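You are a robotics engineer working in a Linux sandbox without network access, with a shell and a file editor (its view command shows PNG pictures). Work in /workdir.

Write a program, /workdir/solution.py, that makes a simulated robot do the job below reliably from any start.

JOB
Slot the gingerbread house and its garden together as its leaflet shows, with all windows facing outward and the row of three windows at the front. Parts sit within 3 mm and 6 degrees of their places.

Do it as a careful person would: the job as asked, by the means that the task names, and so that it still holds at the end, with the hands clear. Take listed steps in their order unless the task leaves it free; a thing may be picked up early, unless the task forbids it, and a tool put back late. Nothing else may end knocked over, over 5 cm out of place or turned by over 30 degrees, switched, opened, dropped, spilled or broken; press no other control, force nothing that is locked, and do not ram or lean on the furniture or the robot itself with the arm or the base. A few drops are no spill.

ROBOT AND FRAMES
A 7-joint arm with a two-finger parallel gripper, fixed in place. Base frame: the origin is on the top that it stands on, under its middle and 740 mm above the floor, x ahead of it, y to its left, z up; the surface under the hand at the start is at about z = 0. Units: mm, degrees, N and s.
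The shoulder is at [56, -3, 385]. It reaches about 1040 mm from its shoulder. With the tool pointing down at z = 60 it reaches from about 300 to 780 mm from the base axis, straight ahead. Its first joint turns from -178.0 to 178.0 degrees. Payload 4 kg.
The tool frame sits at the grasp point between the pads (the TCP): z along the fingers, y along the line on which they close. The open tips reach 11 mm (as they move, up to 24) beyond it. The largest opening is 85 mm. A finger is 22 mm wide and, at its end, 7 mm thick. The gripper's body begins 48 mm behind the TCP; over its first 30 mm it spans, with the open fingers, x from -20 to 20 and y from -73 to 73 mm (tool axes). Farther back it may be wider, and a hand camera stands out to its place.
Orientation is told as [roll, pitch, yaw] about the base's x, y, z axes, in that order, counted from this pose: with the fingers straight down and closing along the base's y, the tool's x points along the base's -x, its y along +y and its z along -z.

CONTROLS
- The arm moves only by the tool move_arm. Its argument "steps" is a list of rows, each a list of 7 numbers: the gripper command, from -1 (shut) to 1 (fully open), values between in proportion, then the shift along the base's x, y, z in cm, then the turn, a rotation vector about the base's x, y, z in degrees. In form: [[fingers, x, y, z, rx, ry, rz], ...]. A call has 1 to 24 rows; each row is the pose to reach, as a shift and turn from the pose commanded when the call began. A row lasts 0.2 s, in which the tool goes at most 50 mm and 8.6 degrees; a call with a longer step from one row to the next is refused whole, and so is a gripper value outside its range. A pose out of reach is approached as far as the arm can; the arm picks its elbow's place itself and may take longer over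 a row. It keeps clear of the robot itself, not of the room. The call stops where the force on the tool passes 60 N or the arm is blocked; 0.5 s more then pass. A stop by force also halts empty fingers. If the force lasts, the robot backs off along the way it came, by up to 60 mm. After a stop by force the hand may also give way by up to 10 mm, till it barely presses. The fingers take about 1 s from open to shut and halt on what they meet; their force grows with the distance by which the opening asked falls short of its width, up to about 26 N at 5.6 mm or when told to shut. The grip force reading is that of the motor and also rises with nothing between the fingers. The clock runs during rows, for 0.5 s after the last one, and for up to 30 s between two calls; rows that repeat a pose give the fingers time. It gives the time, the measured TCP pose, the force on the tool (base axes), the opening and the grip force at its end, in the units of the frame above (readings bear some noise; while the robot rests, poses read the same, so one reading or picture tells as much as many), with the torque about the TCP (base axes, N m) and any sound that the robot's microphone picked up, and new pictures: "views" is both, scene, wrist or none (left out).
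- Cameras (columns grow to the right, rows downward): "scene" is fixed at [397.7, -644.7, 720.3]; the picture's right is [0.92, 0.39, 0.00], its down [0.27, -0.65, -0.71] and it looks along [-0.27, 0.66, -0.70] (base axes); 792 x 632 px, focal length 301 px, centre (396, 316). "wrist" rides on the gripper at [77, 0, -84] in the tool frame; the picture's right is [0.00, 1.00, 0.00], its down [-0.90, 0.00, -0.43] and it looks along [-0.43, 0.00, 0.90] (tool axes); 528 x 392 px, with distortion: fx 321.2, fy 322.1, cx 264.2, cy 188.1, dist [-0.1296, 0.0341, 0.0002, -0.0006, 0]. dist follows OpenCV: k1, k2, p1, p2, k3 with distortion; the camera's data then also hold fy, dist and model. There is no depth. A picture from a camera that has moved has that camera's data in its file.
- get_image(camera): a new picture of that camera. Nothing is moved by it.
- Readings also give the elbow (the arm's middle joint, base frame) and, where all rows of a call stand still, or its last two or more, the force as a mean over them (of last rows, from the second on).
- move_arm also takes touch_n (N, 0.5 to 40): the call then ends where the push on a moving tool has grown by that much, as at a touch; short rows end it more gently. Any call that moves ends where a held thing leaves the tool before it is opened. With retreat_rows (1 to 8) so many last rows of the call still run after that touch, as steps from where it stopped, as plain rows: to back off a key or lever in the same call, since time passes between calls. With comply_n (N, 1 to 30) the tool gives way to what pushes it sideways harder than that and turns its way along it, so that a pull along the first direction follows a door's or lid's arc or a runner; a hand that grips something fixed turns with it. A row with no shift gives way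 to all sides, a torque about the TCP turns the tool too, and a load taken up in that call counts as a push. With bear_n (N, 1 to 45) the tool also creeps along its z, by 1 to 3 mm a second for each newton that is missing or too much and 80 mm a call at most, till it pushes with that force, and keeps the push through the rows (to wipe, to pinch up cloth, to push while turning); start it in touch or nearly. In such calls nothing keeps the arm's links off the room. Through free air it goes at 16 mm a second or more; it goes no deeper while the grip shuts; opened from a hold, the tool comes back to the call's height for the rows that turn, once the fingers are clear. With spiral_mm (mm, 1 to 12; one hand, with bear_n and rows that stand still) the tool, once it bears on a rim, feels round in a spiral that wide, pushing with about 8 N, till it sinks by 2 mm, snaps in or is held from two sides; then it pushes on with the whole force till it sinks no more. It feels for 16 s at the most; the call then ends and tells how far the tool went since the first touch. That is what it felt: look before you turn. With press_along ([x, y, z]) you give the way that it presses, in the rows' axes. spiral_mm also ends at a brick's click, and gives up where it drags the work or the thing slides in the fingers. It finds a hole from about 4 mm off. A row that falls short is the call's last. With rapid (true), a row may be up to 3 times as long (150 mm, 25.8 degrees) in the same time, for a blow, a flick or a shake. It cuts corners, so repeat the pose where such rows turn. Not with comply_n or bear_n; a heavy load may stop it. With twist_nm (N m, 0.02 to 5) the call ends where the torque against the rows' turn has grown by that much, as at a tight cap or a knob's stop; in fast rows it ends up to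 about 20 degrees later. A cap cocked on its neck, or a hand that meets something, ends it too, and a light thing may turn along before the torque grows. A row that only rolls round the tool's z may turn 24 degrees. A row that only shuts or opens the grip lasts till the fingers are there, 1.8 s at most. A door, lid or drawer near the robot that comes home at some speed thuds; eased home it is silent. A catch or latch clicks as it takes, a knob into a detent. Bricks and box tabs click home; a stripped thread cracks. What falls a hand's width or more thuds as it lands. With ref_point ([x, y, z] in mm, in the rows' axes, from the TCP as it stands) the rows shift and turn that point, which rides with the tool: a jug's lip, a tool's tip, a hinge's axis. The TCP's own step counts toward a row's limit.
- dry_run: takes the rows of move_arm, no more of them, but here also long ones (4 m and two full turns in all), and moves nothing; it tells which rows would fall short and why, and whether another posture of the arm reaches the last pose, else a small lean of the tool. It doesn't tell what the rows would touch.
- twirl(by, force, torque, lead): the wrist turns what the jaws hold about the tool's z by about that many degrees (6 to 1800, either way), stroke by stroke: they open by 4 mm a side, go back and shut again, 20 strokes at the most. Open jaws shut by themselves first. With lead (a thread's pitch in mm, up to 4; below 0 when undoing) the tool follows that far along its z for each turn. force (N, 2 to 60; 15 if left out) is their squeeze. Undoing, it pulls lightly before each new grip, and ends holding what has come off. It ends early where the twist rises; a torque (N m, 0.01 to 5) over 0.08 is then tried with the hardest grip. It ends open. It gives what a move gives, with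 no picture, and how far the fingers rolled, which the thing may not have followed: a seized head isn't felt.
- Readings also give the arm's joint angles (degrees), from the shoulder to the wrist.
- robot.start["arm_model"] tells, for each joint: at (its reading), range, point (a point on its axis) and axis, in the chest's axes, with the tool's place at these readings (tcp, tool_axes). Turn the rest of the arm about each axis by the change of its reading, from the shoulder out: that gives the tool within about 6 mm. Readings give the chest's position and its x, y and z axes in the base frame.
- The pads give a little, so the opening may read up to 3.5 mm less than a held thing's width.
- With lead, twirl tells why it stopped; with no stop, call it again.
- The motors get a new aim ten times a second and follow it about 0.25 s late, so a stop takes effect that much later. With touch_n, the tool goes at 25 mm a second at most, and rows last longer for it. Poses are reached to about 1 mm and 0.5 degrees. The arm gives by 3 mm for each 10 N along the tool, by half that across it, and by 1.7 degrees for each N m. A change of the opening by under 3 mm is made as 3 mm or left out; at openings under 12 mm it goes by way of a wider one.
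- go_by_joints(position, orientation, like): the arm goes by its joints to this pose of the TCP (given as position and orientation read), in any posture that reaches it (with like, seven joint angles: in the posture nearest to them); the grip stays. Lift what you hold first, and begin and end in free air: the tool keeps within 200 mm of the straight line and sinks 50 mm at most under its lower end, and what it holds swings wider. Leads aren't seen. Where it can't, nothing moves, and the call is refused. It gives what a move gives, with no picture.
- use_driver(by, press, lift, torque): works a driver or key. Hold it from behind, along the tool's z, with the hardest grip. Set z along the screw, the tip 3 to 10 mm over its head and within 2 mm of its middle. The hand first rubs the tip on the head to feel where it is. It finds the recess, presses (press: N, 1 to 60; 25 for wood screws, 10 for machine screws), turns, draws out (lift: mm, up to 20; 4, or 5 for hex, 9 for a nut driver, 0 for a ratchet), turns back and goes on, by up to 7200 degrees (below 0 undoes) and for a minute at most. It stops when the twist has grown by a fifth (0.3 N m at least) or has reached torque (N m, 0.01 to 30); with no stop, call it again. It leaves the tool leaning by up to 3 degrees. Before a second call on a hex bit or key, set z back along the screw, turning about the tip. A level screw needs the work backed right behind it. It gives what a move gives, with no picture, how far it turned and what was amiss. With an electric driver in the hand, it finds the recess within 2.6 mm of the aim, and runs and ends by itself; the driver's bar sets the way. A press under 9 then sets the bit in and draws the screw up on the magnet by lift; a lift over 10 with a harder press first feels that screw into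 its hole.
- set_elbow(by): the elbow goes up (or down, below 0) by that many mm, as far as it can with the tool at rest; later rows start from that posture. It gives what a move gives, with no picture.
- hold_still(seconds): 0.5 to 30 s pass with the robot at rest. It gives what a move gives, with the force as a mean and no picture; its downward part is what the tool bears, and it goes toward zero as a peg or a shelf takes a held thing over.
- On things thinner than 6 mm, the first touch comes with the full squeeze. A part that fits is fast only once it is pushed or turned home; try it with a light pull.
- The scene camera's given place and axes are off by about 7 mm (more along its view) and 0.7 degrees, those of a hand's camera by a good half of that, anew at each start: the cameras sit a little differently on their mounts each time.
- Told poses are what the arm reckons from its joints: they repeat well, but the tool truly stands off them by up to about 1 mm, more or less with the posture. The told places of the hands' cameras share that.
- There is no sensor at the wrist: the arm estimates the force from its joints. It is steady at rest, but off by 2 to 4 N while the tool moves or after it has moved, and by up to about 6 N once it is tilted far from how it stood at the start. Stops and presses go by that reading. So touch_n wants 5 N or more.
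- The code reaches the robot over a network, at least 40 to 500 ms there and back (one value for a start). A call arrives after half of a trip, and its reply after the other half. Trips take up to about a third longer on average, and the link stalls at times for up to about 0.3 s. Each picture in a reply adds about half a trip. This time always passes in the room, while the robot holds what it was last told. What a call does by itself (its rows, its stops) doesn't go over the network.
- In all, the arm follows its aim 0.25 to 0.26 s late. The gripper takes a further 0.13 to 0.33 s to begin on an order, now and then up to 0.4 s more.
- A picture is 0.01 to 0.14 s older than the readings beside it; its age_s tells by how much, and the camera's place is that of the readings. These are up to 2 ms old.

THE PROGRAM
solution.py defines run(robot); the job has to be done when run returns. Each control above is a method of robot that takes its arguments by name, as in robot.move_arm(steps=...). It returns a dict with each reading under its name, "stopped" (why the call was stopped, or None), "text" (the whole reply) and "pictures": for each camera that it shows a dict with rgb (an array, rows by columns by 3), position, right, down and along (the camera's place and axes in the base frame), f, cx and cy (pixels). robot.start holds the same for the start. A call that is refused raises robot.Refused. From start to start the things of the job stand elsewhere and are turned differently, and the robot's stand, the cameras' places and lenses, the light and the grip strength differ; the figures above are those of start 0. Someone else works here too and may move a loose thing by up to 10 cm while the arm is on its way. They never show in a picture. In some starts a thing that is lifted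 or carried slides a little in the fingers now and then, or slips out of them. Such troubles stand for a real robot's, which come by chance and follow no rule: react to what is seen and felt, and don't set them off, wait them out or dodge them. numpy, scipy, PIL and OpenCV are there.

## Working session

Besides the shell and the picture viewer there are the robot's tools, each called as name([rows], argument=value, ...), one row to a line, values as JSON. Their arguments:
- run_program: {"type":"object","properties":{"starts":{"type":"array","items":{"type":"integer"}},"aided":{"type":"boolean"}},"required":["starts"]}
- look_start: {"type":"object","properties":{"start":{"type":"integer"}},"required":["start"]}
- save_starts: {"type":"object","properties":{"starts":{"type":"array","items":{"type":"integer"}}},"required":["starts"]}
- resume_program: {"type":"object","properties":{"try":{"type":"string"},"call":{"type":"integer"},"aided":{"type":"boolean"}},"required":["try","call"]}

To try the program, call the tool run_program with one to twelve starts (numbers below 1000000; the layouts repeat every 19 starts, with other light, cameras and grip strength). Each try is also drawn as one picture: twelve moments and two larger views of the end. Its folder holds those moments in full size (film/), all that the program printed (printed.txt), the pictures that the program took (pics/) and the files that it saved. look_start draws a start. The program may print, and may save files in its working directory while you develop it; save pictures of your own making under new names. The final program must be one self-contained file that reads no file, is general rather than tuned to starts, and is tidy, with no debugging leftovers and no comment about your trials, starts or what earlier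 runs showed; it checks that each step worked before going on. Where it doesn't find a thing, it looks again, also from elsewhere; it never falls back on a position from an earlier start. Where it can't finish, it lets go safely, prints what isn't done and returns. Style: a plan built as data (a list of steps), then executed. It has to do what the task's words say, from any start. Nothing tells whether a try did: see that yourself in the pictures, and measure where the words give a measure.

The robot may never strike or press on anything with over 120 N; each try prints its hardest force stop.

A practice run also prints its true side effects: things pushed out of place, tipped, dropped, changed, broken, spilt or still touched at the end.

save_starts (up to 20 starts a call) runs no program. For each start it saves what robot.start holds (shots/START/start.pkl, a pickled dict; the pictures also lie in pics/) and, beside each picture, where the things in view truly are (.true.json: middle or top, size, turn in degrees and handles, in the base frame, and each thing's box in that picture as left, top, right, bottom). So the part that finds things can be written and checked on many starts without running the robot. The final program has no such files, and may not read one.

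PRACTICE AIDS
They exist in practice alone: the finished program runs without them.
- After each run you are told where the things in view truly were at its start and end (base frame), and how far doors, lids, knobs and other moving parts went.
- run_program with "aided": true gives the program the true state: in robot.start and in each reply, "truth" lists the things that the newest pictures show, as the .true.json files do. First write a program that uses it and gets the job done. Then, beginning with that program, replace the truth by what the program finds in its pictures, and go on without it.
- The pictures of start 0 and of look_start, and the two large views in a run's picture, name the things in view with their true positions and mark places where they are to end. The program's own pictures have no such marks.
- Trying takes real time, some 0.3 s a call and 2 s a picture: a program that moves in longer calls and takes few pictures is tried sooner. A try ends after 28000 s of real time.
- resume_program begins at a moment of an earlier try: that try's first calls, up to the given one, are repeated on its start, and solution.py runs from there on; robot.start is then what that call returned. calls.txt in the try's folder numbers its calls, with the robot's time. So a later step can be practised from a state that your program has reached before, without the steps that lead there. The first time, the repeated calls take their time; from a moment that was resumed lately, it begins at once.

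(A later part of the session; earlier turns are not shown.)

```bash
cd /workdir; cat src/d_parts.py src/e_arm.py src/f_room.py
```

```text
# ---------------------------------------------------------------- the parts and the plan

@dataclass(eq=False)
class Hold:
    """A way to hold a part, in the part's own axes."""
    point: tuple            # where the lowest corners of the pads come
    across: np.ndarray      # the line on which the fingers close
    width: float
    bite: float             # how far the opening asked lies under the width: little, since biscuits dent

    def grasp(self, side, tilt):
        """The tool's pose on the part. With a tilt above 0 the camera goes down."""
        lean = frame((0, 0, 0), side * np.cross(Z, self.across), -Z) @ turn(-tilt * Y)
        return shift(self.point) @ shift(11 * abs(np.sin(np.radians(tilt))) * Z) @ lean @ shift(-fingertip(self.width) * Z)


@dataclass
class Kind:
    holds: list = field(default_factory=list)
    likeness: int = 1       # in how many turns about its upright axis it looks the same
    holder: str = None      # what it stands in, if not on the table
    trimmed: bool = False   # whether only its trim tells its front from its back


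def by_faces(height, x=0):
    return Hold((x, 0, height), Y, 8, .7)


KINDS = dict(
    base=Kind(), rack=Kind(), strip=Kind(likeness=2), leaflet=Kind(),
    bay=Kind([Hold((0, 0, 35), Y, 20, .9), Hold((0, 0, 35), X, 38, .9)], trimmed=True),
    door=Kind([by_faces(46)], 1, 'rack', True),
    gable=Kind([by_faces(143)], 2, 'rack'),
    back_wall=Kind([by_faces(86)], 1, 'rack', True),
    front_wall=Kind([by_faces(86)], 1, 'rack', True),
    roof=Kind([Hold((0, -5, 10.5), X, 32, .9)]),
    stack=Kind([Hold((0, 0, 13), X, 27, .9), Hold((0, 0, 15), Y, 31, .9)], 2),
    pot=Kind([Hold((0, 0, 16), X, 12, .8)], 16),
    trunk=Kind([by_faces(49)], 2, 'rack'),
    crown=Kind([by_faces(29, 18)], 2, 'rack'),
    railing=Kind([by_faces(20)], 2, 'rack'),
    pillar_box=Kind([Hold((0, 0, 31), X, 23.4, 1.3)], 16),
    lamp=Kind([Hold((0, 0, 79), X, 20.5, 1.4)], 16, 'strip'),
)

# Where things can stand in their holders, and how high these reach.
SLOTS = dict(rack=[shift(x, y, RACK_FLOOR) @ turn(yaw * Z) for yaw in (0, 180) for y in GROOVES for x in range(-140, 141, 4)],
             strip=[shift(x, 0, RACK_FLOOR) for x in STRIP_HOLES])


@dataclass
class Step:
    """One part to put in. Its seat is told on the base, whose front is towards -y; the rest is told from the seat."""
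    name: str
    kind: str
    seat: np.ndarray
    hosts: tuple = ()       # the earlier parts that carry it; without any, the base does
    marks: tuple = (14.3, 7.5, 3)   # heights: the gate, where it is lined up, then those where its entry is checked
    way: tuple = ((0, 0, 45),)    # the points by which it comes to the gate
    span: float = 10        # how far its tabs or slots reach along x

    @property
    def approach(self):
        return self.way + ((0, 0, self.marks[0]),)


def on_base(x, y, z, yaw=0):
    return shift(x, y, z) @ turn(yaw * Z)


def wall_step(name, kind, yaw):
    return Step(name, kind, on_base(0, 39, BASE_TOP, yaw) @ shift(-48 * Y), GABLES, (52.5, 44, 27, 19, 3),
                ((0, -8, 140), (0, -4, 66)), 54)


def roof_step(name, yaw):
    seat = on_base(0, 39, 12.5, yaw) @ shift(0, -30.65, 139.25) @ turn(SLOPE * X)
    return Step(name, 'roof', seat, GABLES, way=((0, -4, 45),), span=54)


GABLES = ('left gable', 'right gable')
PLAN = [
    Step('bay window', 'bay', on_base(-21, -25.5, 12), span=19),
    Step('door', 'door', on_base(26, -19.5, 12.5)),
    Step('left gable', 'gable', on_base(-54, 39, 12.5, 90), way=((0, 0, 75),), span=25),
    Step('right gable', 'gable', on_base(54, 39, 12.5, 90), way=((0, 0, 75),), span=25),
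    wall_step('back wall', 'back_wall', 180),
    wall_step('front wall', 'front_wall', 0),
    roof_step('back roof', 180),
    roof_step('front roof', 0),
    Step('left stack', 'stack', on_base(-54, 39, 177.6), ('left gable',), (16.5, 9.5, 3), span=6),
    Step('right stack', 'stack', on_base(54, 39, 177.6), ('right gable',), (16.5, 9.5, 3), span=6),
    Step('left pot', 'pot', on_base(-54, 39, 195.6), ('left stack',), (13.5, 6, 3), span=0),
    Step('right pot', 'pot', on_base(54, 39, 195.6), ('right stack',), (13.5, 6, 3), span=0),
    Step('trunk', 'trunk', on_base(-82, -59, 12), way=((-20, -20, 70), (0, 0, 34))),
    Step('crown', 'crown', on_base(-82, -59, 34.3, 90), ('trunk',), (56, 47, 23, 15, 3), ((-15, 0, 75),), 4),
    Step('left railing', 'railing', on_base(-20, -97, 12.5), way=((0, -15, 60), (0, 0, 28)), span=15),
    Step('right railing', 'railing', on_base(48, -97, 12.5), way=((0, -15, 60), (0, 0, 28)), span=15),
    Step('pillar box', 'pillar_box', on_base(94, -93, 12), span=0),
    Step('lamp post', 'lamp', on_base(100, -51, 12), span=0),
]


# ---------------------------------------------------------------- the arm

FULL_OPENING = 85.2


class Trouble(Exception):
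    """Something didn't go as planned."""


class Linkage:
    """The arm with its elbow held up. A posture is: swing, lean, bend, twist, wrist and roll."""

    LOW = np.array([-165, -60, 14, -130, 10, -168])
    HIGH = np.array([118, 110, 143, 130, 112, 168])

    def __init__(self, start):
        model = start['arm_model']
        points = np.array(list(model['point']) + [model['tcp']]) @ np.array(start['chest axes']) + start['chest position']
        self.shoulder = np.r_[points[0, :2], points[1, 2]]
        self.upper, self.fore, self.hand = norm(points[[3, 5, 7]] - points[[1, 3, 5]])

    def posture(self, tool):
        wrist = apply(tool, -self.hand * Z) - self.shoulder
        cosine = (wrist @ wrist - self.upper ** 2 - self.fore ** 2) / (2 * self.upper * self.fore)
        bend = np.arccos(np.clip(cosine, -1, 1))
        lean = angle(wrist, Z) - heading((self.upper + self.fore * np.cos(bend), self.fore * np.sin(bend)))
        forearm = turn(heading(wrist) * Z) @ turn((lean + np.degrees(bend)) * Y)
        rest = forearm[:3, :3].T @ tool[:3, :3]
        return np.array([heading(wrist), lean, np.degrees(bend), heading(rest[:, 2]), angle(rest[:, 2], Z),
                         heading(rest[2] * [1, -1, 0])])

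    def elbow(self, posture):
        """The elbow's pose, with z along the forearm."""
        swing, lean, bend = posture[:3]
        return shift(self.shoulder) @ turn(swing * Z) @ turn(lean * Y) @ shift(self.upper * Z) @ turn(bend * Y)

    def tool(self, posture):
        twist, wrist, roll = posture[3:]
        return (self.elbow(posture) @ shift(self.fore * Z) @ turn(twist * Z) @ turn(wrist * Y) @ turn((roll + 180) * Z)
                @ shift(self.hand * Z))

    def strain(self, tool):
        """What speaks against a pose: joints near their ends, or a swing towards the mast behind the arm."""
        posture = self.posture(tool)
        margin = np.minimum(posture - self.LOW, self.HIGH - posture)
        if margin.min() < 0:
            return np.inf
        return (np.maximum(1 - margin / (25, 10, 12, 70, 15, 10), 0) ** 2).sum() * 4 + abs(posture[5]) / 200

    def nearest(self, tool):
        """The pose itself, or one near it if it is out of reach."""
        return self.tool(np.clip(self.posture(tool), self.LOW, self.HIGH))

    def sweep(self, a, b, pace):
        """Poses from a to b along which every joint turns evenly, by so many degrees at the most."""
        first, last = self.posture(a), self.posture(b)
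        count = int((abs(last - first) / (1, 1, 1, 2, 2, 3)).max() / pace) + 1
        return [self.tool(posture) for posture in np.linspace(first, last, count + 1)[1:-1]] + [b]


class Arm:
    """Moves the tool by poses, and keeps the last reply."""

    def __init__(self, robot):
        self.robot, self.reply = robot, robot.start
        self.linkage = Linkage(robot.start)
        self.aim, self.opening = self.pose, FULL_OPENING

    @property
    def pose(self):
        return tool_pose(self.reply)

    def follow(self, poses, speed=1., hold=0, opening=None, look=False, **options):
        """Go through the poses in straight lines. Returns whether nothing stopped the arm."""
        self.opening = self.opening if opening is None else min(opening, FULL_OPENING)
        rows = [self.aim]
        for pose in poses:
            start, way = rows[-1], six_of(inv(rows[-1]) @ pose)
            count = int(max(norm(way[:3]) / 45, norm(way[3:]) / 8) / speed) + 1
            rows += [blend(start, pose, k / count) for k in range(1, count + 1)]
        rows = rows[1:] + rows[-1:] * hold
        for first in range(0, len(rows), 20):
            batch = rows[first:first + 20]
            steps = [[2 * self.opening / FULL_OPENING - 1, *(row - self.aim)[:3, 3] / 10, *six_of(row @ inv(self.aim))[3:]]
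                     for row in batch]
            if look and first + 20 >= len(rows):
                options['views'] = 'wrist'
            self.reply = self.robot.move_arm(steps=np.array(steps).tolist(), **options)
            if not self._arrived(batch[-1]):
                return False
        return True

    def swing(self, goal):
        """Go by the joints, which keeps the elbow up. Returns whether nothing stopped the arm."""
        for pose in self.linkage.sweep(self.aim, goal, 45):
            swing, lean, bend, twist, wrist, roll = self.linkage.posture(pose)
            orientation = Rotation.from_matrix((pose @ inv(TOOL_DOWN))[:3, :3]).as_euler('xyz', degrees=True)
            try:
                self.reply = self.robot.go_by_joints(position=pose[:3, 3].tolist(), orientation=orientation.tolist(),
                                                     like=[swing, lean, 0, bend, -twist, wrist, -roll])
                arrived = self._arrived(pose)
            except self.robot.Refused:
                arrived = self.follow(self.linkage.sweep(self.aim, pose, 3), speed=.7)
            if not arrived:
                return False
        return True

    def _arrived(self, pose):
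        arrived = not self.reply['stopped'] and norm((self.pose - pose)[:3, 3]) < 6
        self.aim = pose if arrived else self.pose
        return arrived


# ---------------------------------------------------------------- the room

@dataclass(eq=False)
class Thing:
    kind: str
    pose: np.ndarray
    holder: 'Thing' = None      # the rack, strip or base that it stands in
    lost: bool = False

    @property
    def shape(self):
        return SHAPES[self.kind]

    @property
    def middle(self):
        return apply(self.pose, self.shape.middle)


class Room:
    """The things as last seen, and what room they leave the arm."""

    TALLEST = 290

    def __init__(self, linkage):
        self.linkage, self.things = linkage, []
        self.floor = self.TALLEST       # nothing unknown reaches above this

    def all(self, kind):
        return [thing for thing in self.things if thing.kind == kind]

    def scene(self, *without):
        return [(thing.shape, thing.pose) for thing in self.things if thing not in without]

    def move(self, thing, pose):
        """Note a thing's new pose; what stands in it goes along."""
        for rider in self.things:
            if rider.holder is thing:
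                rider.pose = pose @ inv(thing.pose) @ rider.pose
        thing.pose = pose

    def vacant(self, spots, *without):
        """Which of these spots on the table no known thing covers."""
        free = np.ones(len(spots), bool)
        for shape, pose in self.scene(*without):
            local = apply(inv(pose), at_height(spots, 0))[:, :2]
            free &= norm(local - np.clip(local, shape.low[:2], shape.high[:2])) > 3
        return free

    def blocks(self, points):
        """Whether a known thing lies across the line through these points."""
        return any(shape.trace(apply(inv(pose), points[0]), (points[-1:] - points[0]) @ pose[:3, :3])[0][0] < 1
                   for shape, pose in self.scene())

    def gaps(self, tools, opening, reach, part=None, grasp=None):
        """For each piece of the arm, and the part if it is held so, the least gap at these poses; reach at the most."""
        cloud = np.concatenate([np.zeros((0, 3))] + [apply(pose, shape.cloud) for shape, pose in self.scene(part)])
        forearm = np.array([(-60, 60, -60, 60, 0, self.linkage.fore)])
        gaps = []
        for tool in tools:
            pieces = [(tool, hand_boxes(opening)), (self.linkage.elbow(self.linkage.posture(tool)), forearm)]
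            if grasp is not None:
                pieces.append((tool @ inv(grasp), np.c_[part.shape.low, part.shape.high].reshape(1, 6)))
            gaps.append(np.concatenate([self._gaps(cloud, pose, boxes, reach) for pose, boxes in pieces]))
        return np.min(gaps, 0)

    def _gaps(self, cloud, pose, boxes, reach):
        low, high = boxes[:, ::2], boxes[:, 1::2]
        middle, half = apply(pose, (low + high) / 2), (high - low) / 2 @ abs(pose[:3, :3]).T
        near = cloud[cloud[:, 2] > (middle - half)[:, 2].min() - reach]
        near = apply(inv(pose), near)
        near = near[((near > low.min(0) - reach) & (near < high.max(0) + reach)).all(1), None]
        gaps = norm(np.maximum(np.maximum(low - near, near - high), 0)).min(0, initial=reach)
        return np.minimum(gaps, (middle - half)[:, 2] - self.floor)

    def way_over(self, start, goal, opening, part=None, grasp=None):
        """Poses above the start and the goal between which the arm can swing freely."""
        for height in np.arange(min(start[2, 3], goal[2, 3]), 700, 30):
            ends = [self.linkage.nearest(shift(0, 0, max(0, height - pose[2, 3])) @ pose) for pose in (start, goal)]
            if all(self.gaps([tool], opening, 25, part, grasp).min() >= 25 for tool in ends + self.linkage.sweep(*ends, 2.5)):
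                return ends
        raise Trouble('there is no free way for the arm')


@dataclass
class Route:
    """The way by which the tool comes down to a part or its seat."""
    room: Room
    part: Thing
    grasp: np.ndarray
    opening: float
    tools: list     # from above to the end

    @cached_property
    def strain(self):
        return max(self.room.linkage.strain(tool) for tool in (self.tools[0], self.tools[-1]))

    @cached_property
    def crowding(self):
        above = [shift(height * Z) @ self.tools[0] for height in (30, 60, 100, 150)]
        gaps = self.room.gaps(self.tools + above, self.opening, 12, self.part)
        return np.inf if gaps.min() < .7 else (1 - gaps / 12) ** 2 @ np.linspace(2, 8, len(gaps))


@dataclass
class Handling:
    """How to bring a part to its seat."""
    cost: float
    part: Thing = None
    hold: Hold = None
    turned: np.ndarray = None   # the turn that leaves the part looking the same and suits its seat
    grasp: np.ndarray = None    # the tool's pose on the part so turned


HOVER = 65      # how far above its grasp the tool stops to look
PLAY = 8        # how much wider than a part the fingers are opened


def plan_handling(room, part, place, seat, approach=((0, 0, 40),)):
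    """The best way to hold a part both at the place where it stands and at its seat."""
    kind, options = KINDS[part.kind], []
    turns = [turn(yaw * Z) for yaw in np.arange(kind.likeness) * 360 / kind.likeness]
    for hold, side, tilt in product(kind.holds, (1, -1)[:1 + (kind.likeness < 3)], range(-40, 51, 10)):
        grasp, opening = hold.grasp(side, tilt), hold.width + PLAY
        picks = [Route(room, part, turned @ grasp, opening, [place @ shift(h * Z) @ turned @ grasp for h in (HOVER, 30, 0)])
                 for turned in turns]
        drops = [Route(room, part, turned @ grasp, opening, [seat @ shift(h) @ turned @ grasp for h in approach + (0 * Z,)])
                 for turned in turns]
        awkward = (tilt / (22 if tilt > 0 else 16)) ** 2 + kind.holds.index(hold)
        options += [(awkward + pick.strain + drop.strain, hold, pick, drop) for pick, drop in product(picks, drops)]
    best = Handling(np.inf)
    for cost, hold, pick, drop in sorted(options, key=lambda option: option[0]):
        if cost < best.cost and cost + pick.crowding < best.cost and cost + pick.crowding + drop.crowding < best.cost:
            best = Handling(cost + pick.crowding + drop.crowding, part, hold, pick.grasp @ inv(drop.grasp), drop.grasp)
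    return best
```

```bash
cd /workdir; cat src/g_scout.py
```

```text
# ---------------------------------------------------------------- looking round

def camera_pose(target, distance, bearing, dip):
    """A camera that looks at a point, along this bearing and so far below the level."""
    return shift(target) @ turn(bearing * Z) @ turn(dip * Y) @ frame((0, 0, 0), Y, X) @ shift(-distance * Z)


def rest_of(kind):
    return shift(RACK_FLOOR * Z) if KINDS[kind].holder else np.eye(4)


def upright(kind, pose):
    """The nearest pose in which a thing of this kind stands as it should."""
    x, y, yaw = place_of(pose)
    return shift(x, y, 0) @ turn(yaw * Z) @ rest_of(kind)


@cache
def finder_for(kind):
    return Finder(SHAPES[kind], rest_of(kind), RACK_TOP * bool(KINDS[kind].holder), not KINDS[kind].holder)


def slots_in(holder_kind, pose):
    return np.array([place_of(pose @ slot) for slot in SLOTS[holder_kind]])


class Scout:
    """Carries the hand's camera about, and keeps the room up to date."""

    def __init__(self, robot):
        self.arm = Arm(robot)
        self.room = Room(self.arm.linkage)
        self.mount = told_mount(robot.start)
        self.base = self.held = self.grasp = None

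    def move(self, poses, **options):
        self.insist(lambda: self.arm.follow(poses, **options))

    def insist(self, action):
        if not (action() or action()):
            raise Trouble(f"the arm didn't get there ({self.arm.reply['stopped']})")

    def travel(self, goal, **options):
        first, last = self.room.way_over(self.arm.aim, goal, self.arm.opening, self.held, self.grasp)
        self.move([first], speed=.7)
        self.insist(lambda: self.arm.swing(last))
        self.move([goal], speed=.7, hold=1, look=True, **options)

    def view(self):
        if 'wrist' not in self.arm.reply.get('pictures', ()):
            self.arm.follow([], hold=1, look=True)
        return View(self.arm.reply, self.mount)

    def look_at(self, target, distance, bearings=range(0, 360, 90), dip=65):
        """Take a picture of a point, along one of these bearings as nearly as the arm and the room allow."""
        linkage, options = self.arm.linkage, []
        now = linkage.posture(self.arm.aim)
        for bearing, aside, steeper, farther in product(bearings, range(-60, 61, 20), (0, -10, 10, 20), (0, 50, 100)):
            camera = camera_pose(target, distance + farther, bearing + aside, dip + steeper)
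            cost = (aside / 25) ** 2 + (steeper / 8) ** 2 + (farther / 40) ** 2 + linkage.strain(camera @ inv(self.mount))
            options.append((cost + abs(linkage.posture(camera @ inv(self.mount)) - now).max() / 100, camera))
        for cost, camera in sorted(options, key=lambda option: option[0]):
            tool = camera @ inv(self.mount)
            sight = np.linspace(camera[:3, 3], target, 12)[:-3]
            if (cost < np.inf and tool[2, 3] > 150 and not self.room.blocks(sight)
                    and self.room.gaps([tool], self.arm.opening, 30, self.held, self.grasp).min() >= 30):
                self.travel(tool)
                return self.view()
        return self.view()

    def look_down(self, azimuth, radius):
        return self.look_at(apply(turn(azimuth * Z), radius * X), 490, [azimuth + 180], 90)

    def survey(self):
        """Find the base, learn how the camera sits on the hand, and find everything else."""
        self.move([shift(max(0, Room.TALLEST + 80 - self.arm.aim[2, 3]) * Z) @ self.arm.aim], opening=0, hold=2)
        self.find_base()
        views = self.look_round()
        self.calibrate(views)
        for _ in range(2):
            found = self.search('leaflet', views)
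            if found and found[0].quality > .3:
                self.room.things.append(Thing('leaflet', found[0].pose))
        self.room.floor = 0
        wanted = ['rack', 'strip'] + [step.kind for step in PLAN]
        for kind in sorted(wanted, key=lambda kind: -SHAPES[kind].radius - 1000 * (kind in SLOTS)):
            pose = self.identify(kind, views)
            if pose is None:
                views += self.look_round(18)
                pose = self.identify(kind, views)
            if pose is None:
                raise Trouble(f"a {kind.replace('_', ' ')} is nowhere to be seen")
            self.room.things.append(Thing(kind, pose, self.holder_of(kind)))

    def find_base(self):
        first = heading(self.arm.aim[:3, 3])
        for radius, aside in product((430, 650), (40, 0, -40, 80, -80, 120, -120)):
            found = self.search('base', [self.look_down(min(first + aside, 90), radius)])
            if found and found[0].quality > .3:
                middle = found[0].pose[:3, 3]
                found = self.search('base', [self.look_down(heading(middle), norm(middle))])
                if found and found[0].quality > .5 and found[0].count > 250:
                    self.base = Thing('base', found[0].pose)
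                    self.room.things.append(self.base)
                    return
        raise Trouble('the base is nowhere to be seen')

    def look_round(self, aside=0):
        """Pictures of the table around the base: from above, and at a slant from all sides."""
        azimuth, front = heading(self.base.pose[:3, 3]) + aside, heading(self.base.pose[:3, 1]) + aside
        views = [self.look_down(turned, 420) for turned in np.linspace(min(azimuth + 60, 92), azimuth - 80, 5)]
        views += [self.look_down(turned, 690) for turned in np.linspace(azimuth - 50, min(azimuth + 54, 108), 5)]
        views += [self.look_at(apply(self.base.pose, (x, 90, 90)), 480, [front + turned], 52)
                  for x, turned in ((220, 0), (-330, 0), (-380, 45))]
        return views + [self.look_at(self.base.middle, 490, [azimuth + turned], dip)
                        for turned, dip in ((130, 56), (80, 90), (30, 58), (-30, 90), (-90, 56))]

    def calibrate(self, views):
        """Correct the camera's place on the hand, so that all pictures show the base in one place on the table."""
        for spans in ((20, 10, 4), (4, 2)):
            fits = [fit([view], self.base.shape, self.base.pose, (9, 9, 9, 2, 2, 2), spans=spans) for view in views]
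            sightings = [(view.tool, inv(view.camera) @ found.pose,
                          inv(np.linalg.cholesky(found.spread + np.diag((.3, .3, .3, .1, .1, .06)) ** 2)))
                         for view, found in zip(views, fits) if found.quality > .5 and found.count > 200]

            def misses(change):
                base, mount = self.base.pose @ motion(change[6:]), self.mount @ motion(change[:6])
                return np.concatenate([weight @ six_of(inv(base) @ tool @ mount @ seen) for tool, seen, weight in sightings]
                                      + [change[:6] / (6, 6, 6, 1, 1, 1), base[2, [0, 1, 3]] / (.003, .003, .7)])

            change = least_squares(misses, np.zeros(12), loss='soft_l1', f_scale=2).x
            self.mount, self.base.pose = self.mount @ motion(change[:6]), upright('base', self.base.pose @ motion(change[6:]))
            for view in views:
                view.camera = view.tool @ self.mount

    def holder_of(self, kind):
        return next(iter(self.room.all(KINDS[kind].holder)), None)

    def settle(self, kind, pose, views, *without, doubt=8):
        """Fit a thing that stands about there to the pictures that show it best."""
        shape, points = SHAPES[kind], apply(pose, SHAPES[kind].spot[:40])
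        views = sorted(views, key=lambda view: -view.shows(view.project(points)).mean() / norm(view.camera[:3, 3] - points[0]))
        sway = (.35, .4, .2) if KINDS[kind].holds else (1, .3, .3)
        return fit(views[:4], shape, upright(kind, pose), (doubt, doubt, *sway, doubt), self.room.scene(*without),
                   (6, 3, 2) if shape.radius < 150 else (20, 10, 4, 3))

    def search(self, kind, views, *without):
        """Fits for a thing of this kind that isn't known yet, the likeliest first."""
        finder, holder = finder_for(kind), self.holder_of(kind)

        def allowed(spots):
            return self.room.vacant(spots, holder, *without) & (norm(spots) < 1000)

        if holder:
            places = slots_in(holder.kind, holder.pose)
            poses = finder.best(views, places[allowed(places[:, :2])], 6, .2)
        else:
            poses = finder.best(views, np.concatenate([finder.guesses(view, allowed) for view in views]), 4)
        if kind in ('base', 'rack'):
            poses = [pose @ turn(yaw * Z) for pose in poses[:2] for yaw in (0, 90, 180, 270)]
        fits = [self.settle(kind, pose, views, *without) for pose in poses]
        contents = [name for name in KINDS if KINDS[name].holder == kind]

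        def promise(found):
            filled = [finder_for(name).likeness(views, slots_in(kind, found.pose)).max() for name in contents]
            return (found.quality + .1) * finder.likeness(views, place_of(found.pose)[None])[0] * np.mean(filled or 1) ** 3

        return sorted((found for found in fits if allowed(found.pose[None, :2, 3])[0]), key=promise, reverse=True)

    def identify(self, kind, views, *without):
        """The pose of a thing of this kind, or None. What isn't plain from the pictures gets a closer look."""
        for found in self.search(kind, views, *without):
            if found.quality > (.3 if kind == 'rack' else .58):
                return found.pose
            if found.quality > .2:
                view = self.look_at(apply(found.pose, SHAPES[kind].middle), 280 + SHAPES[kind].radius)
                found = self.settle(kind, found.pose, [view], *without)
                if found.quality > .5:
                    return found.pose
        return None

    def track(self, thing, view, doubt=8):
        """Bring a thing's pose up to date from a picture. Returns whether it is where it was."""
        if thing.holder is self.base:
            found = fit([view], thing.shape, thing.pose, (.7, 1, .7, 1, .5, 1), self.room.scene(thing), (6, 3, 2))
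        else:
            found = self.settle(thing.kind, thing.pose, [view], thing, doubt=doubt)
        if found.quality > .4:
            self.room.move(thing, found.pose)
        return found.quality > .4

    def find_again(self, thing):
        """Look for a thing that isn't where it was: first nearby, then all over the table."""
        views, first = [], heading(thing.middle) + 180
        thing.holder, thing.lost = self.holder_of(thing.kind), True
        for attempt in range(4):
            views += [self.look_at(thing.middle, 380, [first + 100 * attempt], 75)] if attempt < 3 else self.look_round()
            pose = self.identify(thing.kind, views, thing)
            if pose is not None:
                self.room.move(thing, pose)
                thing.lost = False
                return
        raise Trouble(f"a {thing.kind.replace('_', ' ')} is nowhere to be seen")
```

```bash
cd /workdir; cat src/h_builder.py; cat tmp/dev_tail.py
```

```text
# ---------------------------------------------------------------- building

STEPS = {step.name: step for step in PLAN}
STILL = (.2, .6, .2, .5, .2, .6)    # how far a part may be from where it was gripped, in the tool's axes
SLID = (4, .6, 5, .6, 7, .6)
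PECKS = ((0, 0), (0, .5), (0, -.5), (1, 0), (-1, 0), (0, .9), (0, -.9))


class Builder(Scout):
    """Carries out the steps of the plan."""

    def __init__(self, robot):
        super().__init__(robot)
        self.placed, self.origins = {}, {}
        self.hold = self.first_grasp = None

    def assemble(self, step):
        for attempt in range(5):
            try:
                part = self.pick(step)
                self.insert(step)
                self.release(step)
                self.check(step, part)
                return
            except Trouble as trouble:
                print(f'{step.name}: {trouble}')
                if self.held:
                    self.put_back()
        raise Trouble(f"the {step.name} wouldn't go in")

    # taking a part

    def handling(self, step, part, place):
        return plan_handling(self.room, part, place, self.seat(step), step.approach)

    def choose(self, step):
        """Of parts that are alike, take the one that leaves the best handling for all of them."""
        steps = [other for other in PLAN if other.kind == step.kind and other.name not in self.placed]
        parts = [part for part in self.room.all(step.kind) if part not in self.placed.values()]
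        for part in parts:
            if part.lost:
                self.find_again(part)
        parts = [part for part in parts if part.holder is self.base] or parts
        choices = [[self.handling(other, part, part.pose) for other, part in zip(steps, order)]
                   for order in permutations(parts)]
        best = min(choices, key=lambda choice: choice[0].cost + sum(min(later.cost, 1000) for later in choice[1:]))[0]
        return best.part or parts[0]

    def inspect(self, part):
        """See that a part and the loose things near it are where they were, and which way it faces."""
        trimmed = KINDS[part.kind].trimmed
        for attempt in range(3):
            bearings = heading(part.pose[:3, 1]) + np.arange(0, 360, 180 if trimmed or part.holder else 90)
            view = self.look_closely(part, bearings, 55 if trimmed else 65)
            there = self.track(part, view)
            for thing in self.room.things:
                if thing is not part and self.in_plain_view(thing, view) and not self.track(thing, view):
                    self.find_again(thing)
            if there:
                break
            self.find_again(part)
        side = unit(apply(inv(part.pose), view.camera[:3, 3]))[1]
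        if trimmed and there and abs(side) > .2:
            towards = part.pose @ turn(180 * Z * (side > 0))
            part.pose = towards @ turn(180 * Z * (trim_contrast(view, part.shape, towards) < 1.35))

    def look_closely(self, part, bearings, dip):
        self.arm.opening = 0
        return self.look_at(part.middle + part.shape.radius / 4 * Z, 260 + part.shape.radius * .7, bearings, dip)

    def in_plain_view(self, thing, view):
        if thing.holder or not KINDS[thing.kind].holds:
            return False
        points = apply(thing.pose, thing.shape.spot[:40])
        nearest = view.trace(unit(points - view.camera[:3, 3]), [(thing.shape, thing.pose)] + self.room.scene(thing))[1]
        return (view.shows(view.project(points)) & (nearest == 0)).mean() > .9

    def pick(self, step):
        part = self.choose(step)
        self.inspect(part)
        if self.handling(step, part, part.pose).cost == np.inf:
            self.shunt(step, part)
            self.inspect(part)
        self.take(self.handling(step, part, part.pose), step.marks[0] + 10 if part.holder is self.base else 25)
        return part

    def shunt(self, step, part):
        """Set a part down anew, turned or at a place that has come free, since no grasp suits both its place and its seat."""
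        places = [part.pose] + [origin.pose for origin in self.origins.values() if origin.holder is part.holder]
        spots = [place @ turn(yaw * Z) for place in places for yaw in range(0, 360, 180 if part.holder else 90)]
        options = [(plan_handling(self.room, part, part.pose, spot), spot) for spot in spots
                   if self.room.vacant(apply(spot, 1.1 * part.shape.cloud)[:, :2], part, part.holder).all()]
        handling, spot = min(options, key=lambda option: option[0].cost + self.handling(step, part, option[1]).cost,
                             default=(Handling(np.inf), None))
        self.take(handling, 25)
        self.origins[part].pose = upright(part.kind, spot)
        self.put_back()

    def take(self, handling, lift):
        if handling.cost == np.inf:
            raise Trouble('the hand has no room to take it and put it in')
        part, hold, grasp = handling.part, handling.hold, handling.grasp
        part.pose = part.pose @ handling.turned
        self.arm.opening = hold.width + PLAY
        self.travel(part.pose @ shift(HOVER * Z) @ grasp)
        for attempt in range(4):
            view = self.view()
            if not self.track(part, view, 2):
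                self.move([part.pose @ shift(HOVER * Z) @ grasp])
                raise Trouble("it isn't where it was")
            off = six_of(inv(view.tool) @ part.pose @ grasp)
            if attempt == 3 or (abs(off) < (1.2, .6, 1.2, 1.5, 2, 1.5)).all():
                break
            aim = part.pose @ grasp @ inv(view.tool) @ self.arm.aim
            self.move([shift(8 * part.pose[:3, 2]) @ aim, aim], speed=.3, hold=1, look=True)
        self.squeeze(hold)
        if part.holder is not self.base:
            self.origins[part] = Thing(part.kind, upright(part.kind, part.pose), part.holder)
        self.held, self.hold, part.holder = part, hold, None
        self.grasp = self.first_grasp = grasp @ inv(motion(off * (1, 0, 1, 0, 1, 0)))
        self.move([shift(lift * part.pose[:3, 2]) @ self.arm.aim], speed=.15, hold=1, look=True)
        self.see_held(self.view())

    def squeeze(self, hold):
        """Close the fingers till they hold the part lightly."""
        for harder in (0, 0, .1, .1, .2, .3, .4, .6, .9, 1.3, 1.8, 2.4):
            self.arm.follow([], hold=5, opening=hold.width - hold.bite - harder)
            if self.arm.reply['grasp_force'] > 1.2:
                return
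            self.arm.follow([], hold=3, opening=hold.width + PLAY)
        self.move([shift(HOVER * Z) @ self.arm.aim])
        raise Trouble('the fingers closed on nothing')

    def see_held(self, view):
        """Note how the part sits in the fingers."""
        part, pinch, due = self.held, self.grasp @ shift(14 * Z), view.tool @ inv(self.grasp)
        found = fit([view], part.shape, due, about(pinch, STILL), self.room.scene(part), (4, 2))
        if found.quality < .7:
            slid = hunt([view], part.shape, due, about(pinch, SLID), self.room.scene(part))
            if slid.quality > max(found.quality + .2, .5):
                found, self.grasp = slid, inv(slid.pose) @ view.tool
        if found.quality < .3 and self.arm.reply['grasp_force'] < .8:
            part.pose, part.lost = upright(part.kind, due), True
            self.held = self.grasp = None
            raise Trouble('it has slipped out of the fingers')
        part.pose = found.pose
        slip = six_of(inv(self.first_grasp) @ self.grasp)
        if found.quality < .3 or norm(slip[:3]) > 4.5 or norm(slip[3:]) > 3:
            raise Trouble('it has slid in the fingers')

    def put_back(self):
        part, origin = self.held, self.origins[self.held]
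        self.travel(shift(30 * Z) @ origin.pose @ self.grasp)
        self.arm.follow([origin.pose @ self.grasp], speed=.1, touch_n=8)
        self.let_go()
        part.pose, part.holder = origin.pose, origin.holder
        self.move([shift(HOVER * Z) @ self.arm.aim], speed=.3)

    def let_go(self):
        self.arm.follow([], hold=4, opening=self.hold.width + PLAY)
        self.held = self.grasp = None

    # putting it in

    def seat(self, step):
        """Where a part belongs, given how the parts that carry it stand."""
        seat = self.base.pose @ step.seat
        due, real = [], []
        for name in step.hosts:
            if name in self.placed:
                host = inv(step.seat) @ STEPS[name].seat
                contact = inv(host)[:3, 3] * (1, 0, 1)
                due.append(apply(host, contact))
                real.append(apply(inv(seat) @ self.placed[name].pose, contact))
        if not due:
            return seat
        yaw = (heading(real[-1] - real[0]) - heading(due[-1] - due[0]) + 180) % 360 - 180
        return seat @ shift(np.mean(real, 0) - np.mean(due, 0)) @ turn(yaw * Z)

    def see_seat(self, step, view):
        base = fit([view], self.base.shape, upright('base', self.base.pose), (1.5, 1.5, .5, .15, .15, .4),
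                   self.room.scene(self.base), (8, 3, 2))
        if base.quality < .3 and base.count > 60:
            self.base.lost = True
            raise Trouble("the base isn't where it was")
        self.room.move(self.base, base.pose)
        for name in step.hosts:
            host = self.placed[name]
            found = fit([view], host.shape, host.pose, (.5, .5, .3, .25, .15, .8), self.room.scene(host), (4, 2),
                        self.seat(STEPS[name]))
            host.pose = found.pose if found.quality > .3 else host.pose
        return self.seat(step)

    def measure(self, step):
        """From a new picture: the seat, and the held part's pose as told from it."""
        view = self.view()
        self.see_held(view)
        seat = self.see_seat(step, view)
        return seat, inv(seat) @ self.held.pose

    def insert(self, step):
        self.travel(self.seat(step) @ shift(step.way[0]) @ self.grasp)
        for offset in step.approach[1:]:
            seat, pose = self.measure(step)
            self.descend(seat @ shift(offset) @ inv(seat @ pose) @ self.arm.aim, seat, .25)
        for peck in PECKS:
            self.line_up(step, shift(*peck, step.marks[0]))
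            top = self.arm.aim
            try:
                if self.enter(step):
                    return
            except Trouble:
                self.move([shift(10 * seat[:3, 2]) @ top], speed=.15)
                raise
            self.descend(top, seat, .15)
        raise Trouble("it won't enter its seat")

    def descend(self, aim, seat, speed):
        """Come to a pose from above, so that the joints lag as they will when the part goes in."""
        self.move([shift(8 * seat[:3, 2]) @ turn(.15 * Z) @ aim, aim], speed=speed, hold=1, look=True)

    def line_up(self, step, goal):
        """Correct the part's place at the gate. The wrist's joints stick a little, so slight turns are left alone."""
        for gain in (1, .9, .8, .7, .6, .6, .5, 0):
            seat, pose = self.measure(step)
            off = six_of(inv(goal) @ pose)
            off[3:] *= abs(off[3:]) > (.7, .7, max(.4, 20 / (step.span + 5)))
            if not gain or (abs(off) <= np.array((.5, .25, 1, 0, 0, 0)) * (1.6 - .6 * gain)).all():
                return
            self.descend(seat @ goal @ motion(-gain * off) @ inv(seat @ goal) @ self.arm.aim, seat, .12)

    def enter(self, step):
        """Lower the part from mark to mark. Returns whether it kept up with the hand's aim all the way."""
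        seat, top, start = self.seat(step), self.arm.aim, self.held.pose
        height = (inv(seat) @ start)[2, 3]
        for mark in step.marks[1:] + (0,):
            self.arm.follow([shift((mark - height) * seat[:3, 2]) @ top], speed=.08, hold=1, look=True, touch_n=8)
            self.see_held(self.view())
            if (inv(seat) @ self.held.pose)[2, 3] - mark > (1.4 if mark else 2.5):
                return False
        return True

    def release(self, step):
        seat, home, self.held.holder = self.seat(step), self.arm.aim, self.base
        self.let_go()
        self.move([seat @ shift(offset) @ inv(seat) @ home for offset in step.way[::-1]], speed=.3)

    def check(self, step, part):
        """See from the side whether a part sits in its seat."""
        inward = np.sign((on_base(0, 39, 0) - step.seat)[:2, 3] @ step.seat[:2, 1] + .1)
        for aside in (0, 180, 70):
            view = self.look_closely(part, [heading(inward * self.seat(step)[:3, 1]) + aside], 50)
            seat = self.see_seat(step, view)
            found = fit([view], part.shape, seat, (1, 1, 1, 1, 1, 1.5), self.room.scene(part), (6, 3, 2))
            if found.quality < .6:
                found = max(found, hunt([view], part.shape, seat @ shift(5 * Z), (3, 3, 6, 5, 5, 5), self.room.scene(part)),
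                            key=lambda other: other.quality + .15 * (other is found))
            if found.quality > .45:
                part.pose, off = found.pose, six_of(inv(seat) @ found.pose)
                if norm(off[:3]) > 2 or norm(off[3:]) > 4:
                    raise Trouble("it doesn't sit in its place")
                self.placed[step.name] = part
                return
        part.lost = True
        raise Trouble("it isn't in its place")


def run(robot):
    builder = Builder(robot)
    try:
        builder.survey()
        for step in PLAN:
            builder.assemble(step)
    except Trouble as trouble:
        print('Not done:', ', '.join(step.name for step in PLAN if step.name not in builder.placed), f'({trouble})')


# ---- development wrapper
import pickle as _p, time as _t, sys as _s, traceback as _tb
np.set_printoptions(precision=2,suppress=True,linewidth=200)
_FITS=[];_NAME={id(s):k for k,s in SHAPES.items()};_B=[None]
class Rec:
    def __init__(s,r): s.r=r;s.start=r.start;s.Refused=r.Refused;s.shots=[];s.log=[]
    def __getattr__(s,n):
        def f(**k):
            try: o=getattr(s.r,n)(**k)
            except s.r.Refused as e: _log('  refused',n,str(e)[:80]);raise
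            if 'wrist' in (o.get('pictures') or {}): o['shot']=len(s.shots);s.shots.append(o)
            if o.get('stopped'): _log('  STOP',n,o['stopped'][:90],o['wrist_force'],o['width'],o['grasp_force'])
            s.log.append((n,k,{a:b for a,b in o.items() if a not in('pictures','truth')}))
            return o
        return f
_LOG=open('dev.txt','w',buffering=1)
def _log(*a):
    r=_B[0].arm.robot if _B[0] else None
    print(f"[{len(r.log)}|{len(r.shots)-1}|{_B[0].arm.reply['time_s']:.0f}]" if r else '',*a,file=_LOG)
_vi=View.__init__
def _vinit(s,reply,mount): _vi(s,reply,mount);s.shot=reply.get('shot',-1)
View.__init__=_vinit
_fit=fit
def fit(views,shape,start,spread,others=(),spans=(8,3),prior=None):
    f=_fit(views,shape,start,spread,others,spans,prior)
    fr=_s._getframe(1)
    while fr.f_code.co_name.startswith('<') or fr.f_code.co_name=='hunt': fr=fr.f_back
    _FITS.append(dict(by=fr.f_code.co_name,shots=[v.shot for v in views],kind=_NAME[id(shape)],start=start,spread=spread,others=[(_NAME[id(a)],b) for a,b in others],spans=spans,prior=prior,pose=f.pose,q=f.quality,e=f.edges,c=f.colours,n=f.count,cov=f.spread))
    return f
def _wrap(cls,name,after):
    old=getattr(cls,name)
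    def new(s,*a,**k):
        n=len(_FITS);t=_t.process_time()
        try: o=old(s,*a,**k)
        except Trouble as e: _log(' !',name,e,[(f['kind'],round(f['q'],2)) for f in _FITS[n:][-5:]]);raise
        after(s,a,o,_FITS[n:],_t.process_time()-t);return o
    setattr(cls,name,new)
_q=lambda F:' '.join(f"{f['kind'][:5]}{f['q']:.2f}/{f['n']}" for f in F)
_wrap(Scout,'calibrate',lambda s,a,o,F,t:_log('calib',six_of(inv(told_mount(s.arm.robot.start))@s.mount),place_of(s.base.pose),sum(f['q']>.5 and f['n']>200 for f in F[len(F)//2:])))
_wrap(Scout,'search',lambda s,a,o,F,t:_log('search',a[0],' '.join(f'{f.quality:.2f}{place_of(f.pose).round().astype(int).tolist()}'.replace(' ','') for f in o[:3]),f'{t:.1f}s'))
_wrap(Scout,'track',lambda s,a,o,F,t:_log('  track',_q(F),six_of(inv(F[0]['start'])@F[0]['pose'])))
_best=lambda F:max(F,key=lambda f:f['q'])
_wrap(Builder,'see_held',lambda s,a,o,F,t:_log('  held',_q(F[:1]),six_of(inv(F[0]['start'])@F[0]['pose']),'F',s.arm.reply['grasp_force'],'h',(inv(s.seat(_ST[0]))@s.held.pose)[2,3].round(1),'Wz',s.arm.reply['wrist_force'][2],*(['SLID' if s.held.pose is not F[0]['pose'] else 'best',round(_best(F[1:])['q'],2),six_of(inv(F[0]['start'])@_best(F[1:])['pose'])] if len(F)>1 else [])))
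_wrap(Builder,'squeeze',lambda s,a,o,F,t:_log('  squeeze',round(a[0].width-s.arm.opening,1),s.arm.reply['grasp_force'],s.arm.reply['width'],'tilt',round(angle(s.arm.aim[:3,2],-Z)*np.sign(-s.arm.aim[2,0])),a[0].width))
_wrap(Builder,'see_seat',lambda s,a,o,F,t:_log('  seat',_q(F),'off',six_of(inv(o)@s.held.pose) if s.held else '',*(['hosts',six_of(inv(s.base.pose@a[0].seat)@o)[[0,1,2,5]]] if a[0].hosts else [])))
_wrap(Builder,'enter',lambda s,a,o,F,t:_log('  ENTER',o))
_wrap(Builder,'shunt',lambda s,a,o,F,t:_log('  SHUNTED',place_of(a[1].pose),t))
_wrap(Builder,'put_back',lambda s,a,o,F,t:_log('  PUT BACK'))
_wrap(Builder,'check',lambda s,a,o,F,t:_log('PLACED',a[0].name,_q([_best([f for f in F if f['kind']==a[0].kind])]),six_of(inv(s.base.pose@a[0].seat)@s.placed[a[0].name].pose)))
_wrap(Builder,'choose',lambda s,a,o,F,t:_log('choose',a[0].name,place_of(o.pose),f'{t:.1f}s'))
_ST=[None]
def print(*a,**k):
    import builtins
    if 'file' not in k and _B[0]: _log('PRINT',*a)
    builtins.print(*a,**k)
_tc=trim_contrast
def trim_contrast(*a):
    c=_tc(*a);_log('  trim',round(c,2));return c
_init=Builder.__init__
def _binit(s,r): _init(s,r);_B[0]=s
Builder.__init__=_binit
_as=Builder.assemble
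def _asm(s,step):
    if not set(step.hosts)<=set(s.placed): return
    _ST[0]=step
    try: _as(s,step)
    except Trouble as e: _log('SKIP',step.name,e);print('SKIP',step.name,e)
Builder.assemble=_asm
_run=run
def run(robot):
    r=Rec(robot);t=_t.time()
    try: _run(r)
    except Exception: _tb.print_exc(file=_s.stdout)
    b=_B[0];print('placed',len(b.placed),'calls',len(r.log),'pics',len(r.shots),'sim',b.arm.reply['time_s'],'real',round(_t.time()-t),'cpu',round(_t.process_time()))
    _p.dump(r.shots,open('shots.pkl','wb'));_p.dump(r.log,open('log.pkl','wb'))
    _p.dump(dict(mount=b.mount,fits=_FITS,things=[(t.kind,t.pose) for t in b.room.things],placed={k:t.pose for k,t in b.placed.items()}),open('fits.pkl','wb'))
```

```bash
cd /workdir; cat dv.py; cat tmp/why.py tmp/pl.py; ls runs/019_start10; grep -h "PRINT\|SKIP" runs/019_start*/dev.txt | sed 's/^\[[^]]*\] //' | sort | uniq -c | sort -rn | head -50
```

```text
import sys,pickle,numpy as np,time,json,os
np.set_printoptions(precision=2,suppress=True,linewidth=160)
import glob
open('/workdir/tmp/all_dv.py','w').write(''.join(open(f'/workdir/src/{n}.py').read() for n in 'a_frames b_shapes c_vision c_search d_parts e_arm f_room g_scout h_builder'.split()))
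exec(compile(open('/workdir/tmp/all_dv.py').read(),'/workdir/tmp/all_dv.py','exec'))
def load(run): return pickle.load(open(f'/workdir/runs/{run}/shots.pkl','rb'))
def P(x,y,z,yaw): return shift(x,y,z)@turn(yaw*Z)
def show(T): return np.r_[T[:3,3],Rotation.from_matrix(T[:3,:3]).as_euler('xyz',degrees=True)]
def draw(view,items,others=(),sc=3,crop=True,size=None):
    im=cv2.resize(((view.rgb/255)**.8*255).astype('u1'),None,fx=sc,fy=sc,interpolation=cv2.INTER_CUBIC);allp=[]
    for shape,pose in items:
        d=due_edges(view,shape,pose,list(others)+[i for i in items if i[1] is not pose])
        if not d: continue
        off,w=find_edges(view,*d[1:5],3);ok=(w*(abs(off)<1.2)).max(1)>.2
        for p,k in zip(d[1],ok): cv2.circle(im,tuple(np.round(((p+.5)*sc-.5)*8).astype(int)),10,(0,255,0) if k else (255,0,255),-1,cv2.LINE_AA,3)
        allp+=list(d[1])
    if crop and allp:
        a=np.array(allp);c=(a.min(0)+a.max(0))/2;h=(a.max(0)-a.min(0)).max()/2+12
        im=cv2.getRectSubPix(im,(int(2*h*sc),)*2,tuple(c*sc))
    if size: im=cv2.resize(im,(size,size) if crop else (size,int(size*392/528)),interpolation=cv2.INTER_AREA if im.shape[1]>size else cv2.INTER_CUBIC)
    return im[::-1,::-1]
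def sheet(ims,out,cols=3):
    h=max(i.shape[0] for i in ims);w=max(i.shape[1] for i in ims);o=np.zeros((h*((len(ims)+cols-1)//cols),w*cols,3),'u1')
    for k,i in enumerate(ims): o[k//cols*h:k//cols*h+i.shape[0],k%cols*w:k%cols*w+i.shape[1]]=i
    cv2.imwrite(out,o[...,::-1])
class Run:
    def __init__(s,name):
        s.name=name;s.S=load(name);d=pickle.load(open(f'/workdir/runs/{name}/fits.pkl','rb'));s.__dict__.update(d);s._v={}
    def view(s,i):
        if i not in s._v: s._v[i]=View(s.S[i],s.mount)
        return s._v[i]
    def sel(s,by=None,kind=None,shot=None,single=False):
        return [f for f in s.fits if (by is None or f['by']==by) and (kind is None or f['kind']==kind) and (shot is None or shot in f['shots']) and (not single or len(f['shots'])==1)]
    def others(s,f): return [(SHAPES[k],p) for k,p in f['others']]
    def refit(s,f,**k):
        a=dict(views=[s.view(i) for i in f['shots']],shape=SHAPES[f['kind']],start=f['start'],spread=f['spread'],others=s.others(f),spans=f['spans'],prior=f['prior']);a.update(k);return fit(**a)
    def draw(s,f,i=0,size=300,pose=None,crop=True,sc=4):
        im=draw(s.view(f['shots'][i]),[(SHAPES[f['kind']],f['pose'] if pose is None else pose)],s.others(f),sc=sc,size=size,crop=crop).copy()
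        cv2.putText(im,f"{s.name[-3:]}#{f['shots'][i]} e{f['e']:.2f} c{f['c']:.2f}",(2,14),0,.5,(255,255,0),1,cv2.LINE_AA);return im
def crop(R,f,i=0,pose=None,sc=4,pad=14,w=None):
    v=R.view(f['shots'][i]);S=SHAPES[f['kind']];pose=f['pose'] if pose is None else pose
    im=draw(v,[(S,pose)],R.others(f),sc=sc,crop=False)[::-1,::-1]
    p=v.project(apply(pose,S.point));p=p[v.shows(p)] if v.shows(p).any() else p
    lo=np.maximum(p.min(0)-pad,0);hi=np.minimum(p.max(0)+pad,v.size)
    if w: c=(lo[0]+hi[0])/2;lo[0]=max(0,c-w/2);hi[0]=min(v.size[0],c+w/2)
    im=im[int(lo[1]*sc):int(hi[1]*sc),int(lo[0]*sc):int(hi[0]*sc)][::-1,::-1].copy()
    cv2.putText(im,f"{R.name[9:]}#{f['shots'][i]} {f['q']:.2f}",(2,14),0,.5,(255,255,0),1,cv2.LINE_AA);return im
def true_of(R,shot,name,near):
    c=[t for t in R.S[shot].get('truth',[]) if name in t['name']]
    return min(c,key=lambda t:norm(np.array(t['centre'])-near)) if c else None
def raw(R,sh,x0,x1,y0,y1,sc=4,grid=10):
    im=R.S[sh]['pictures']['wrist']['rgb'][y0:y1,x0:x1,:3]
    im=cv2.resize(((im/255)**.75*255).astype('u1'),None,fx=sc,fy=sc,interpolation=cv2.INTER_NEAREST if sc>4 else cv2.INTER_CUBIC)[::-1,::-1].copy()
    if grid:
        for x in range(0,im.shape[1],grid*sc): im[::6,x]=(0,255,255)
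    cv2.putText(im,f"{R.name[9:]}#{sh}",(2,14),0,.5,(255,255,0),1,cv2.LINE_AA);return im
def whole(R,sh,sc=2,box=None):
    F=[f for f in R.fits if f['shots']==[sh]];last={}
    for f in F:
        key=(f['kind'],tuple(np.round(f['pose'][:3,3]/25)))
        if f['by']=='fit_held':
            key=f['kind']
            if key in last and last[key]['spans']==(2,2): continue
        last[key]=f
    v=R.view(sh);im=cv2.resize(((v.rgb/255)**.8*255).astype('u1'),None,fx=sc,fy=sc,interpolation=cv2.INTER_CUBIC)
    for f in last.values():
        d=due_edges(v,SHAPES[f['kind']],f['pose'],R.others(f))
        if not d: continue
        off,w=find_edges(v,*d[1:5],3);ok=(w*(abs(off)<1.2)).max(1)>.2
        for p,k in zip(d[1],ok): cv2.circle(im,tuple(np.round(((p+.5)*sc-.5)*8).astype(int)),8,(0,255,0) if k else (255,0,255),-1,cv2.LINE_AA,3)
    im=im[::-1,::-1]
    if box: im=im[int(box[2]*sc):int(box[3]*sc),int(box[0]*sc):int(box[1]*sc)]
    im=im.copy();cv2.putText(im,f"{R.name[9:]}#{sh} "+' '.join(f"{f['kind'][:5]}{f['q']:.2f}" for f in last.values()),(2,14),0,.5,(255,255,0),1,cv2.LINE_AA);return im
exec(open('/workdir/tmp/data.py').read())
class Fake:
    def __init__(s,st): s.start=st
def room_of(name):
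    p=f'/workdir/tmp/room_{name}.pkl'
    st=pickle.load(open(f"shots/{int(name.split('start')[1])%19}/start.pkl",'rb'));b=Builder(Fake(st));b.room.floor=0
    if not os.path.exists(p):
        r=Run(name);n=[f for f in r.fits if f['by']=='calibrate'];V=[r.view(i) for i in sorted({f['shots'][0] for f in n})]
        b.base=Thing('base',r.things[0][1]);b.room.things.append(b.base)
        for kind in ['leaflet']*2+sorted(['rack','strip']+[s.kind for s in PLAN],key=lambda kind: -SHAPES[kind].radius - 1000 * (kind in SLOTS)):
            f=b.search(kind,V)[0]
            if f.quality>.3: b.room.things.append(Thing(kind,f.pose,b.holder_of(kind)))
        pickle.dump([(t.kind,t.pose) for t in b.room.things],open(p,'wb'))
    b.room.things=[]
    for k,pose in pickle.load(open(p,'rb')): b.room.things.append(Thing(k,pose,b.holder_of(k)))
    b.base=b.room.things[0];return b
def why(b,step):
  for part in [p for p in b.room.all(step.kind) if p not in b.placed.values()]:
    kind=KINDS[part.kind];seat=b.seat(step);print(step.name,'from',place_of(part.pose),'to',place_of(seat))
    turns=[turn(yaw*Z) for yaw in np.arange(kind.likeness)*360/kind.likeness];heights=list(step.way)+[(0,0,step.marks[0]),(0,0,0)]
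    for hold,side,tilt in product(kind.holds,(1,-1),range(-40,51,10)):
        g=hold.grasp(side,tilt);o=hold.width+PLAY;out=[]
        for tools in ([shift(h*Z)@part.pose@g for h in(HOVER,30,0)],[seat@shift(h)@g for h in heights]):
            r=Route(b.room,part,g,o,tools);gp=b.room.gaps(tools+[shift(h*Z)@tools[0] for h in(30,60,100,150)],o,12,part)
            out.append(f"{b.room.linkage.posture(tools[-1]).round().astype(int)} s{r.strain:.1f} gap{gp.min():.1f}@{gp.argmin()}")
        print(side,tilt,' | '.join(out))
if __name__=='__main__':
  for name,sn in zip(sys.argv[1::2],sys.argv[2::2]):
    b=room_of(name)
    for step in PLAN:
        if step.name==sn: why(b,step);break
        p=b.choose(step);p.pose=b.seat(step);p.holder=b.base;b.placed[step.name]=p
exec(open('/workdir/dv.py').read())
import re
from collections import defaultdict
D=defaultdict(list)
for r in sorted(glob.glob(f'/workdir/runs/{sys.argv[1]}_*')):
    for l in open(r+'/dev.txt'):
        m=re.search(r'PLACED (.*) \S+?(\d\.\d\d)/\d+ \[(.*)\]',l)
        if m: D[m[1]].append([float(m[2])]+[float(x) for x in m[3].split()])
for k,v in D.items():
    v=np.array(v);print(f'{k:14s}',len(v),'qmin',v[:,0].min(),'mean',v[:,1:].mean(0).round(1),'sd',v[:,1:].std(0).round(1))
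calls.txt
dev.txt
film
film.png
fits.pkl
log.pkl
pics
printed.txt
shots.pkl
solution.py
     27 PRINT left railing: the hand has no room to take it and put it in
     25 PRINT pillar box: it doesn't sit in its place
     20 PRINT lamp post: it has slid in the fingers
     19 PRINT right railing: it has slid in the fingers
      7 PRINT lamp post: it isn't where it was
      7 PRINT crown: it doesn't sit in its place
      6 SKIP left railing the left railing wouldn't go in
      6 SKIP lamp post the lamp post wouldn't go in
      6 PRINT bay window: it doesn't sit in its place
      6 PRINT SKIP left railing the left railing wouldn't go in
      6 PRINT SKIP lamp post the lamp post wouldn't go in
      5 PRINT right stack: the arm didn't get there (None)
      5 PRINT right railing: it isn't where it was
      5 PRINT left stack: the arm didn't get there (None)
      5 PRINT front wall: it isn't where it was
      5 PRINT front roof: the arm didn't get there (None)
      5 PRINT back wall: the arm didn't get there (None)
      5 PRINT back roof: the arm didn't get there (None)
      4 SKIP right railing the right railing wouldn't go in
      4 SKIP pillar box the pillar box wouldn't go in
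      4 PRINT right railing: it doesn't sit in its place
      4 PRINT lamp post: a lamp is nowhere to be seen
      4 PRINT front wall: a front wall is nowhere to be seen
      4 PRINT SKIP right railing the right railing wouldn't go in
      4 PRINT SKIP pillar box the pillar box wouldn't go in
      3 PRINT left railing: it has slid in the fingers
      3 PRINT front wall: it has slid in the fingers
      3 PRINT crown: it has slid in the fingers
      2 SKIP front wall the front wall wouldn't go in
      2 SKIP crown the crown wouldn't go in
      2 PRINT left railing: it doesn't sit in its place
      2 PRINT front roof: it isn't where it was
      2 PRINT crown: it isn't where it was
      2 PRINT back roof: it doesn't sit in its place
      2 PRINT SKIP front wall the front wall wouldn't go in
      2 PRINT SKIP crown the crown wouldn't go in
      1 SKIP right stack the right stack wouldn't go in
      1 SKIP left stack the left stack wouldn't go in
      1 SKIP lamp post the arm didn't get there (None)
      1 SKIP front roof the front roof wouldn't go in
      1 SKIP bay window the bay window wouldn't go in
      1 SKIP back wall the back wall wouldn't go in
      1 SKIP back roof the back roof wouldn't go in
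      1 PRINT right stack: it isn't where it was
      1 PRINT right railing: it won't enter its seat
      1 PRINT placed 15 calls 1351 pics 476 sim 2962.5 real 3114 cpu 203
      1 PRINT placed 15 calls 1347 pics 536 sim 2831.8 real 3248 cpu 217
      1 PRINT placed 14 calls 1294 pics 603 sim 2920.6 real 3790 cpu 256
      1 PRINT placed 13 calls 1294 pics 509 sim 2434.4 real 2893 cpu 239
      1 PRINT placed 13 calls 1200 pics 493 sim 2377.1 real 3004 cpu 246
```

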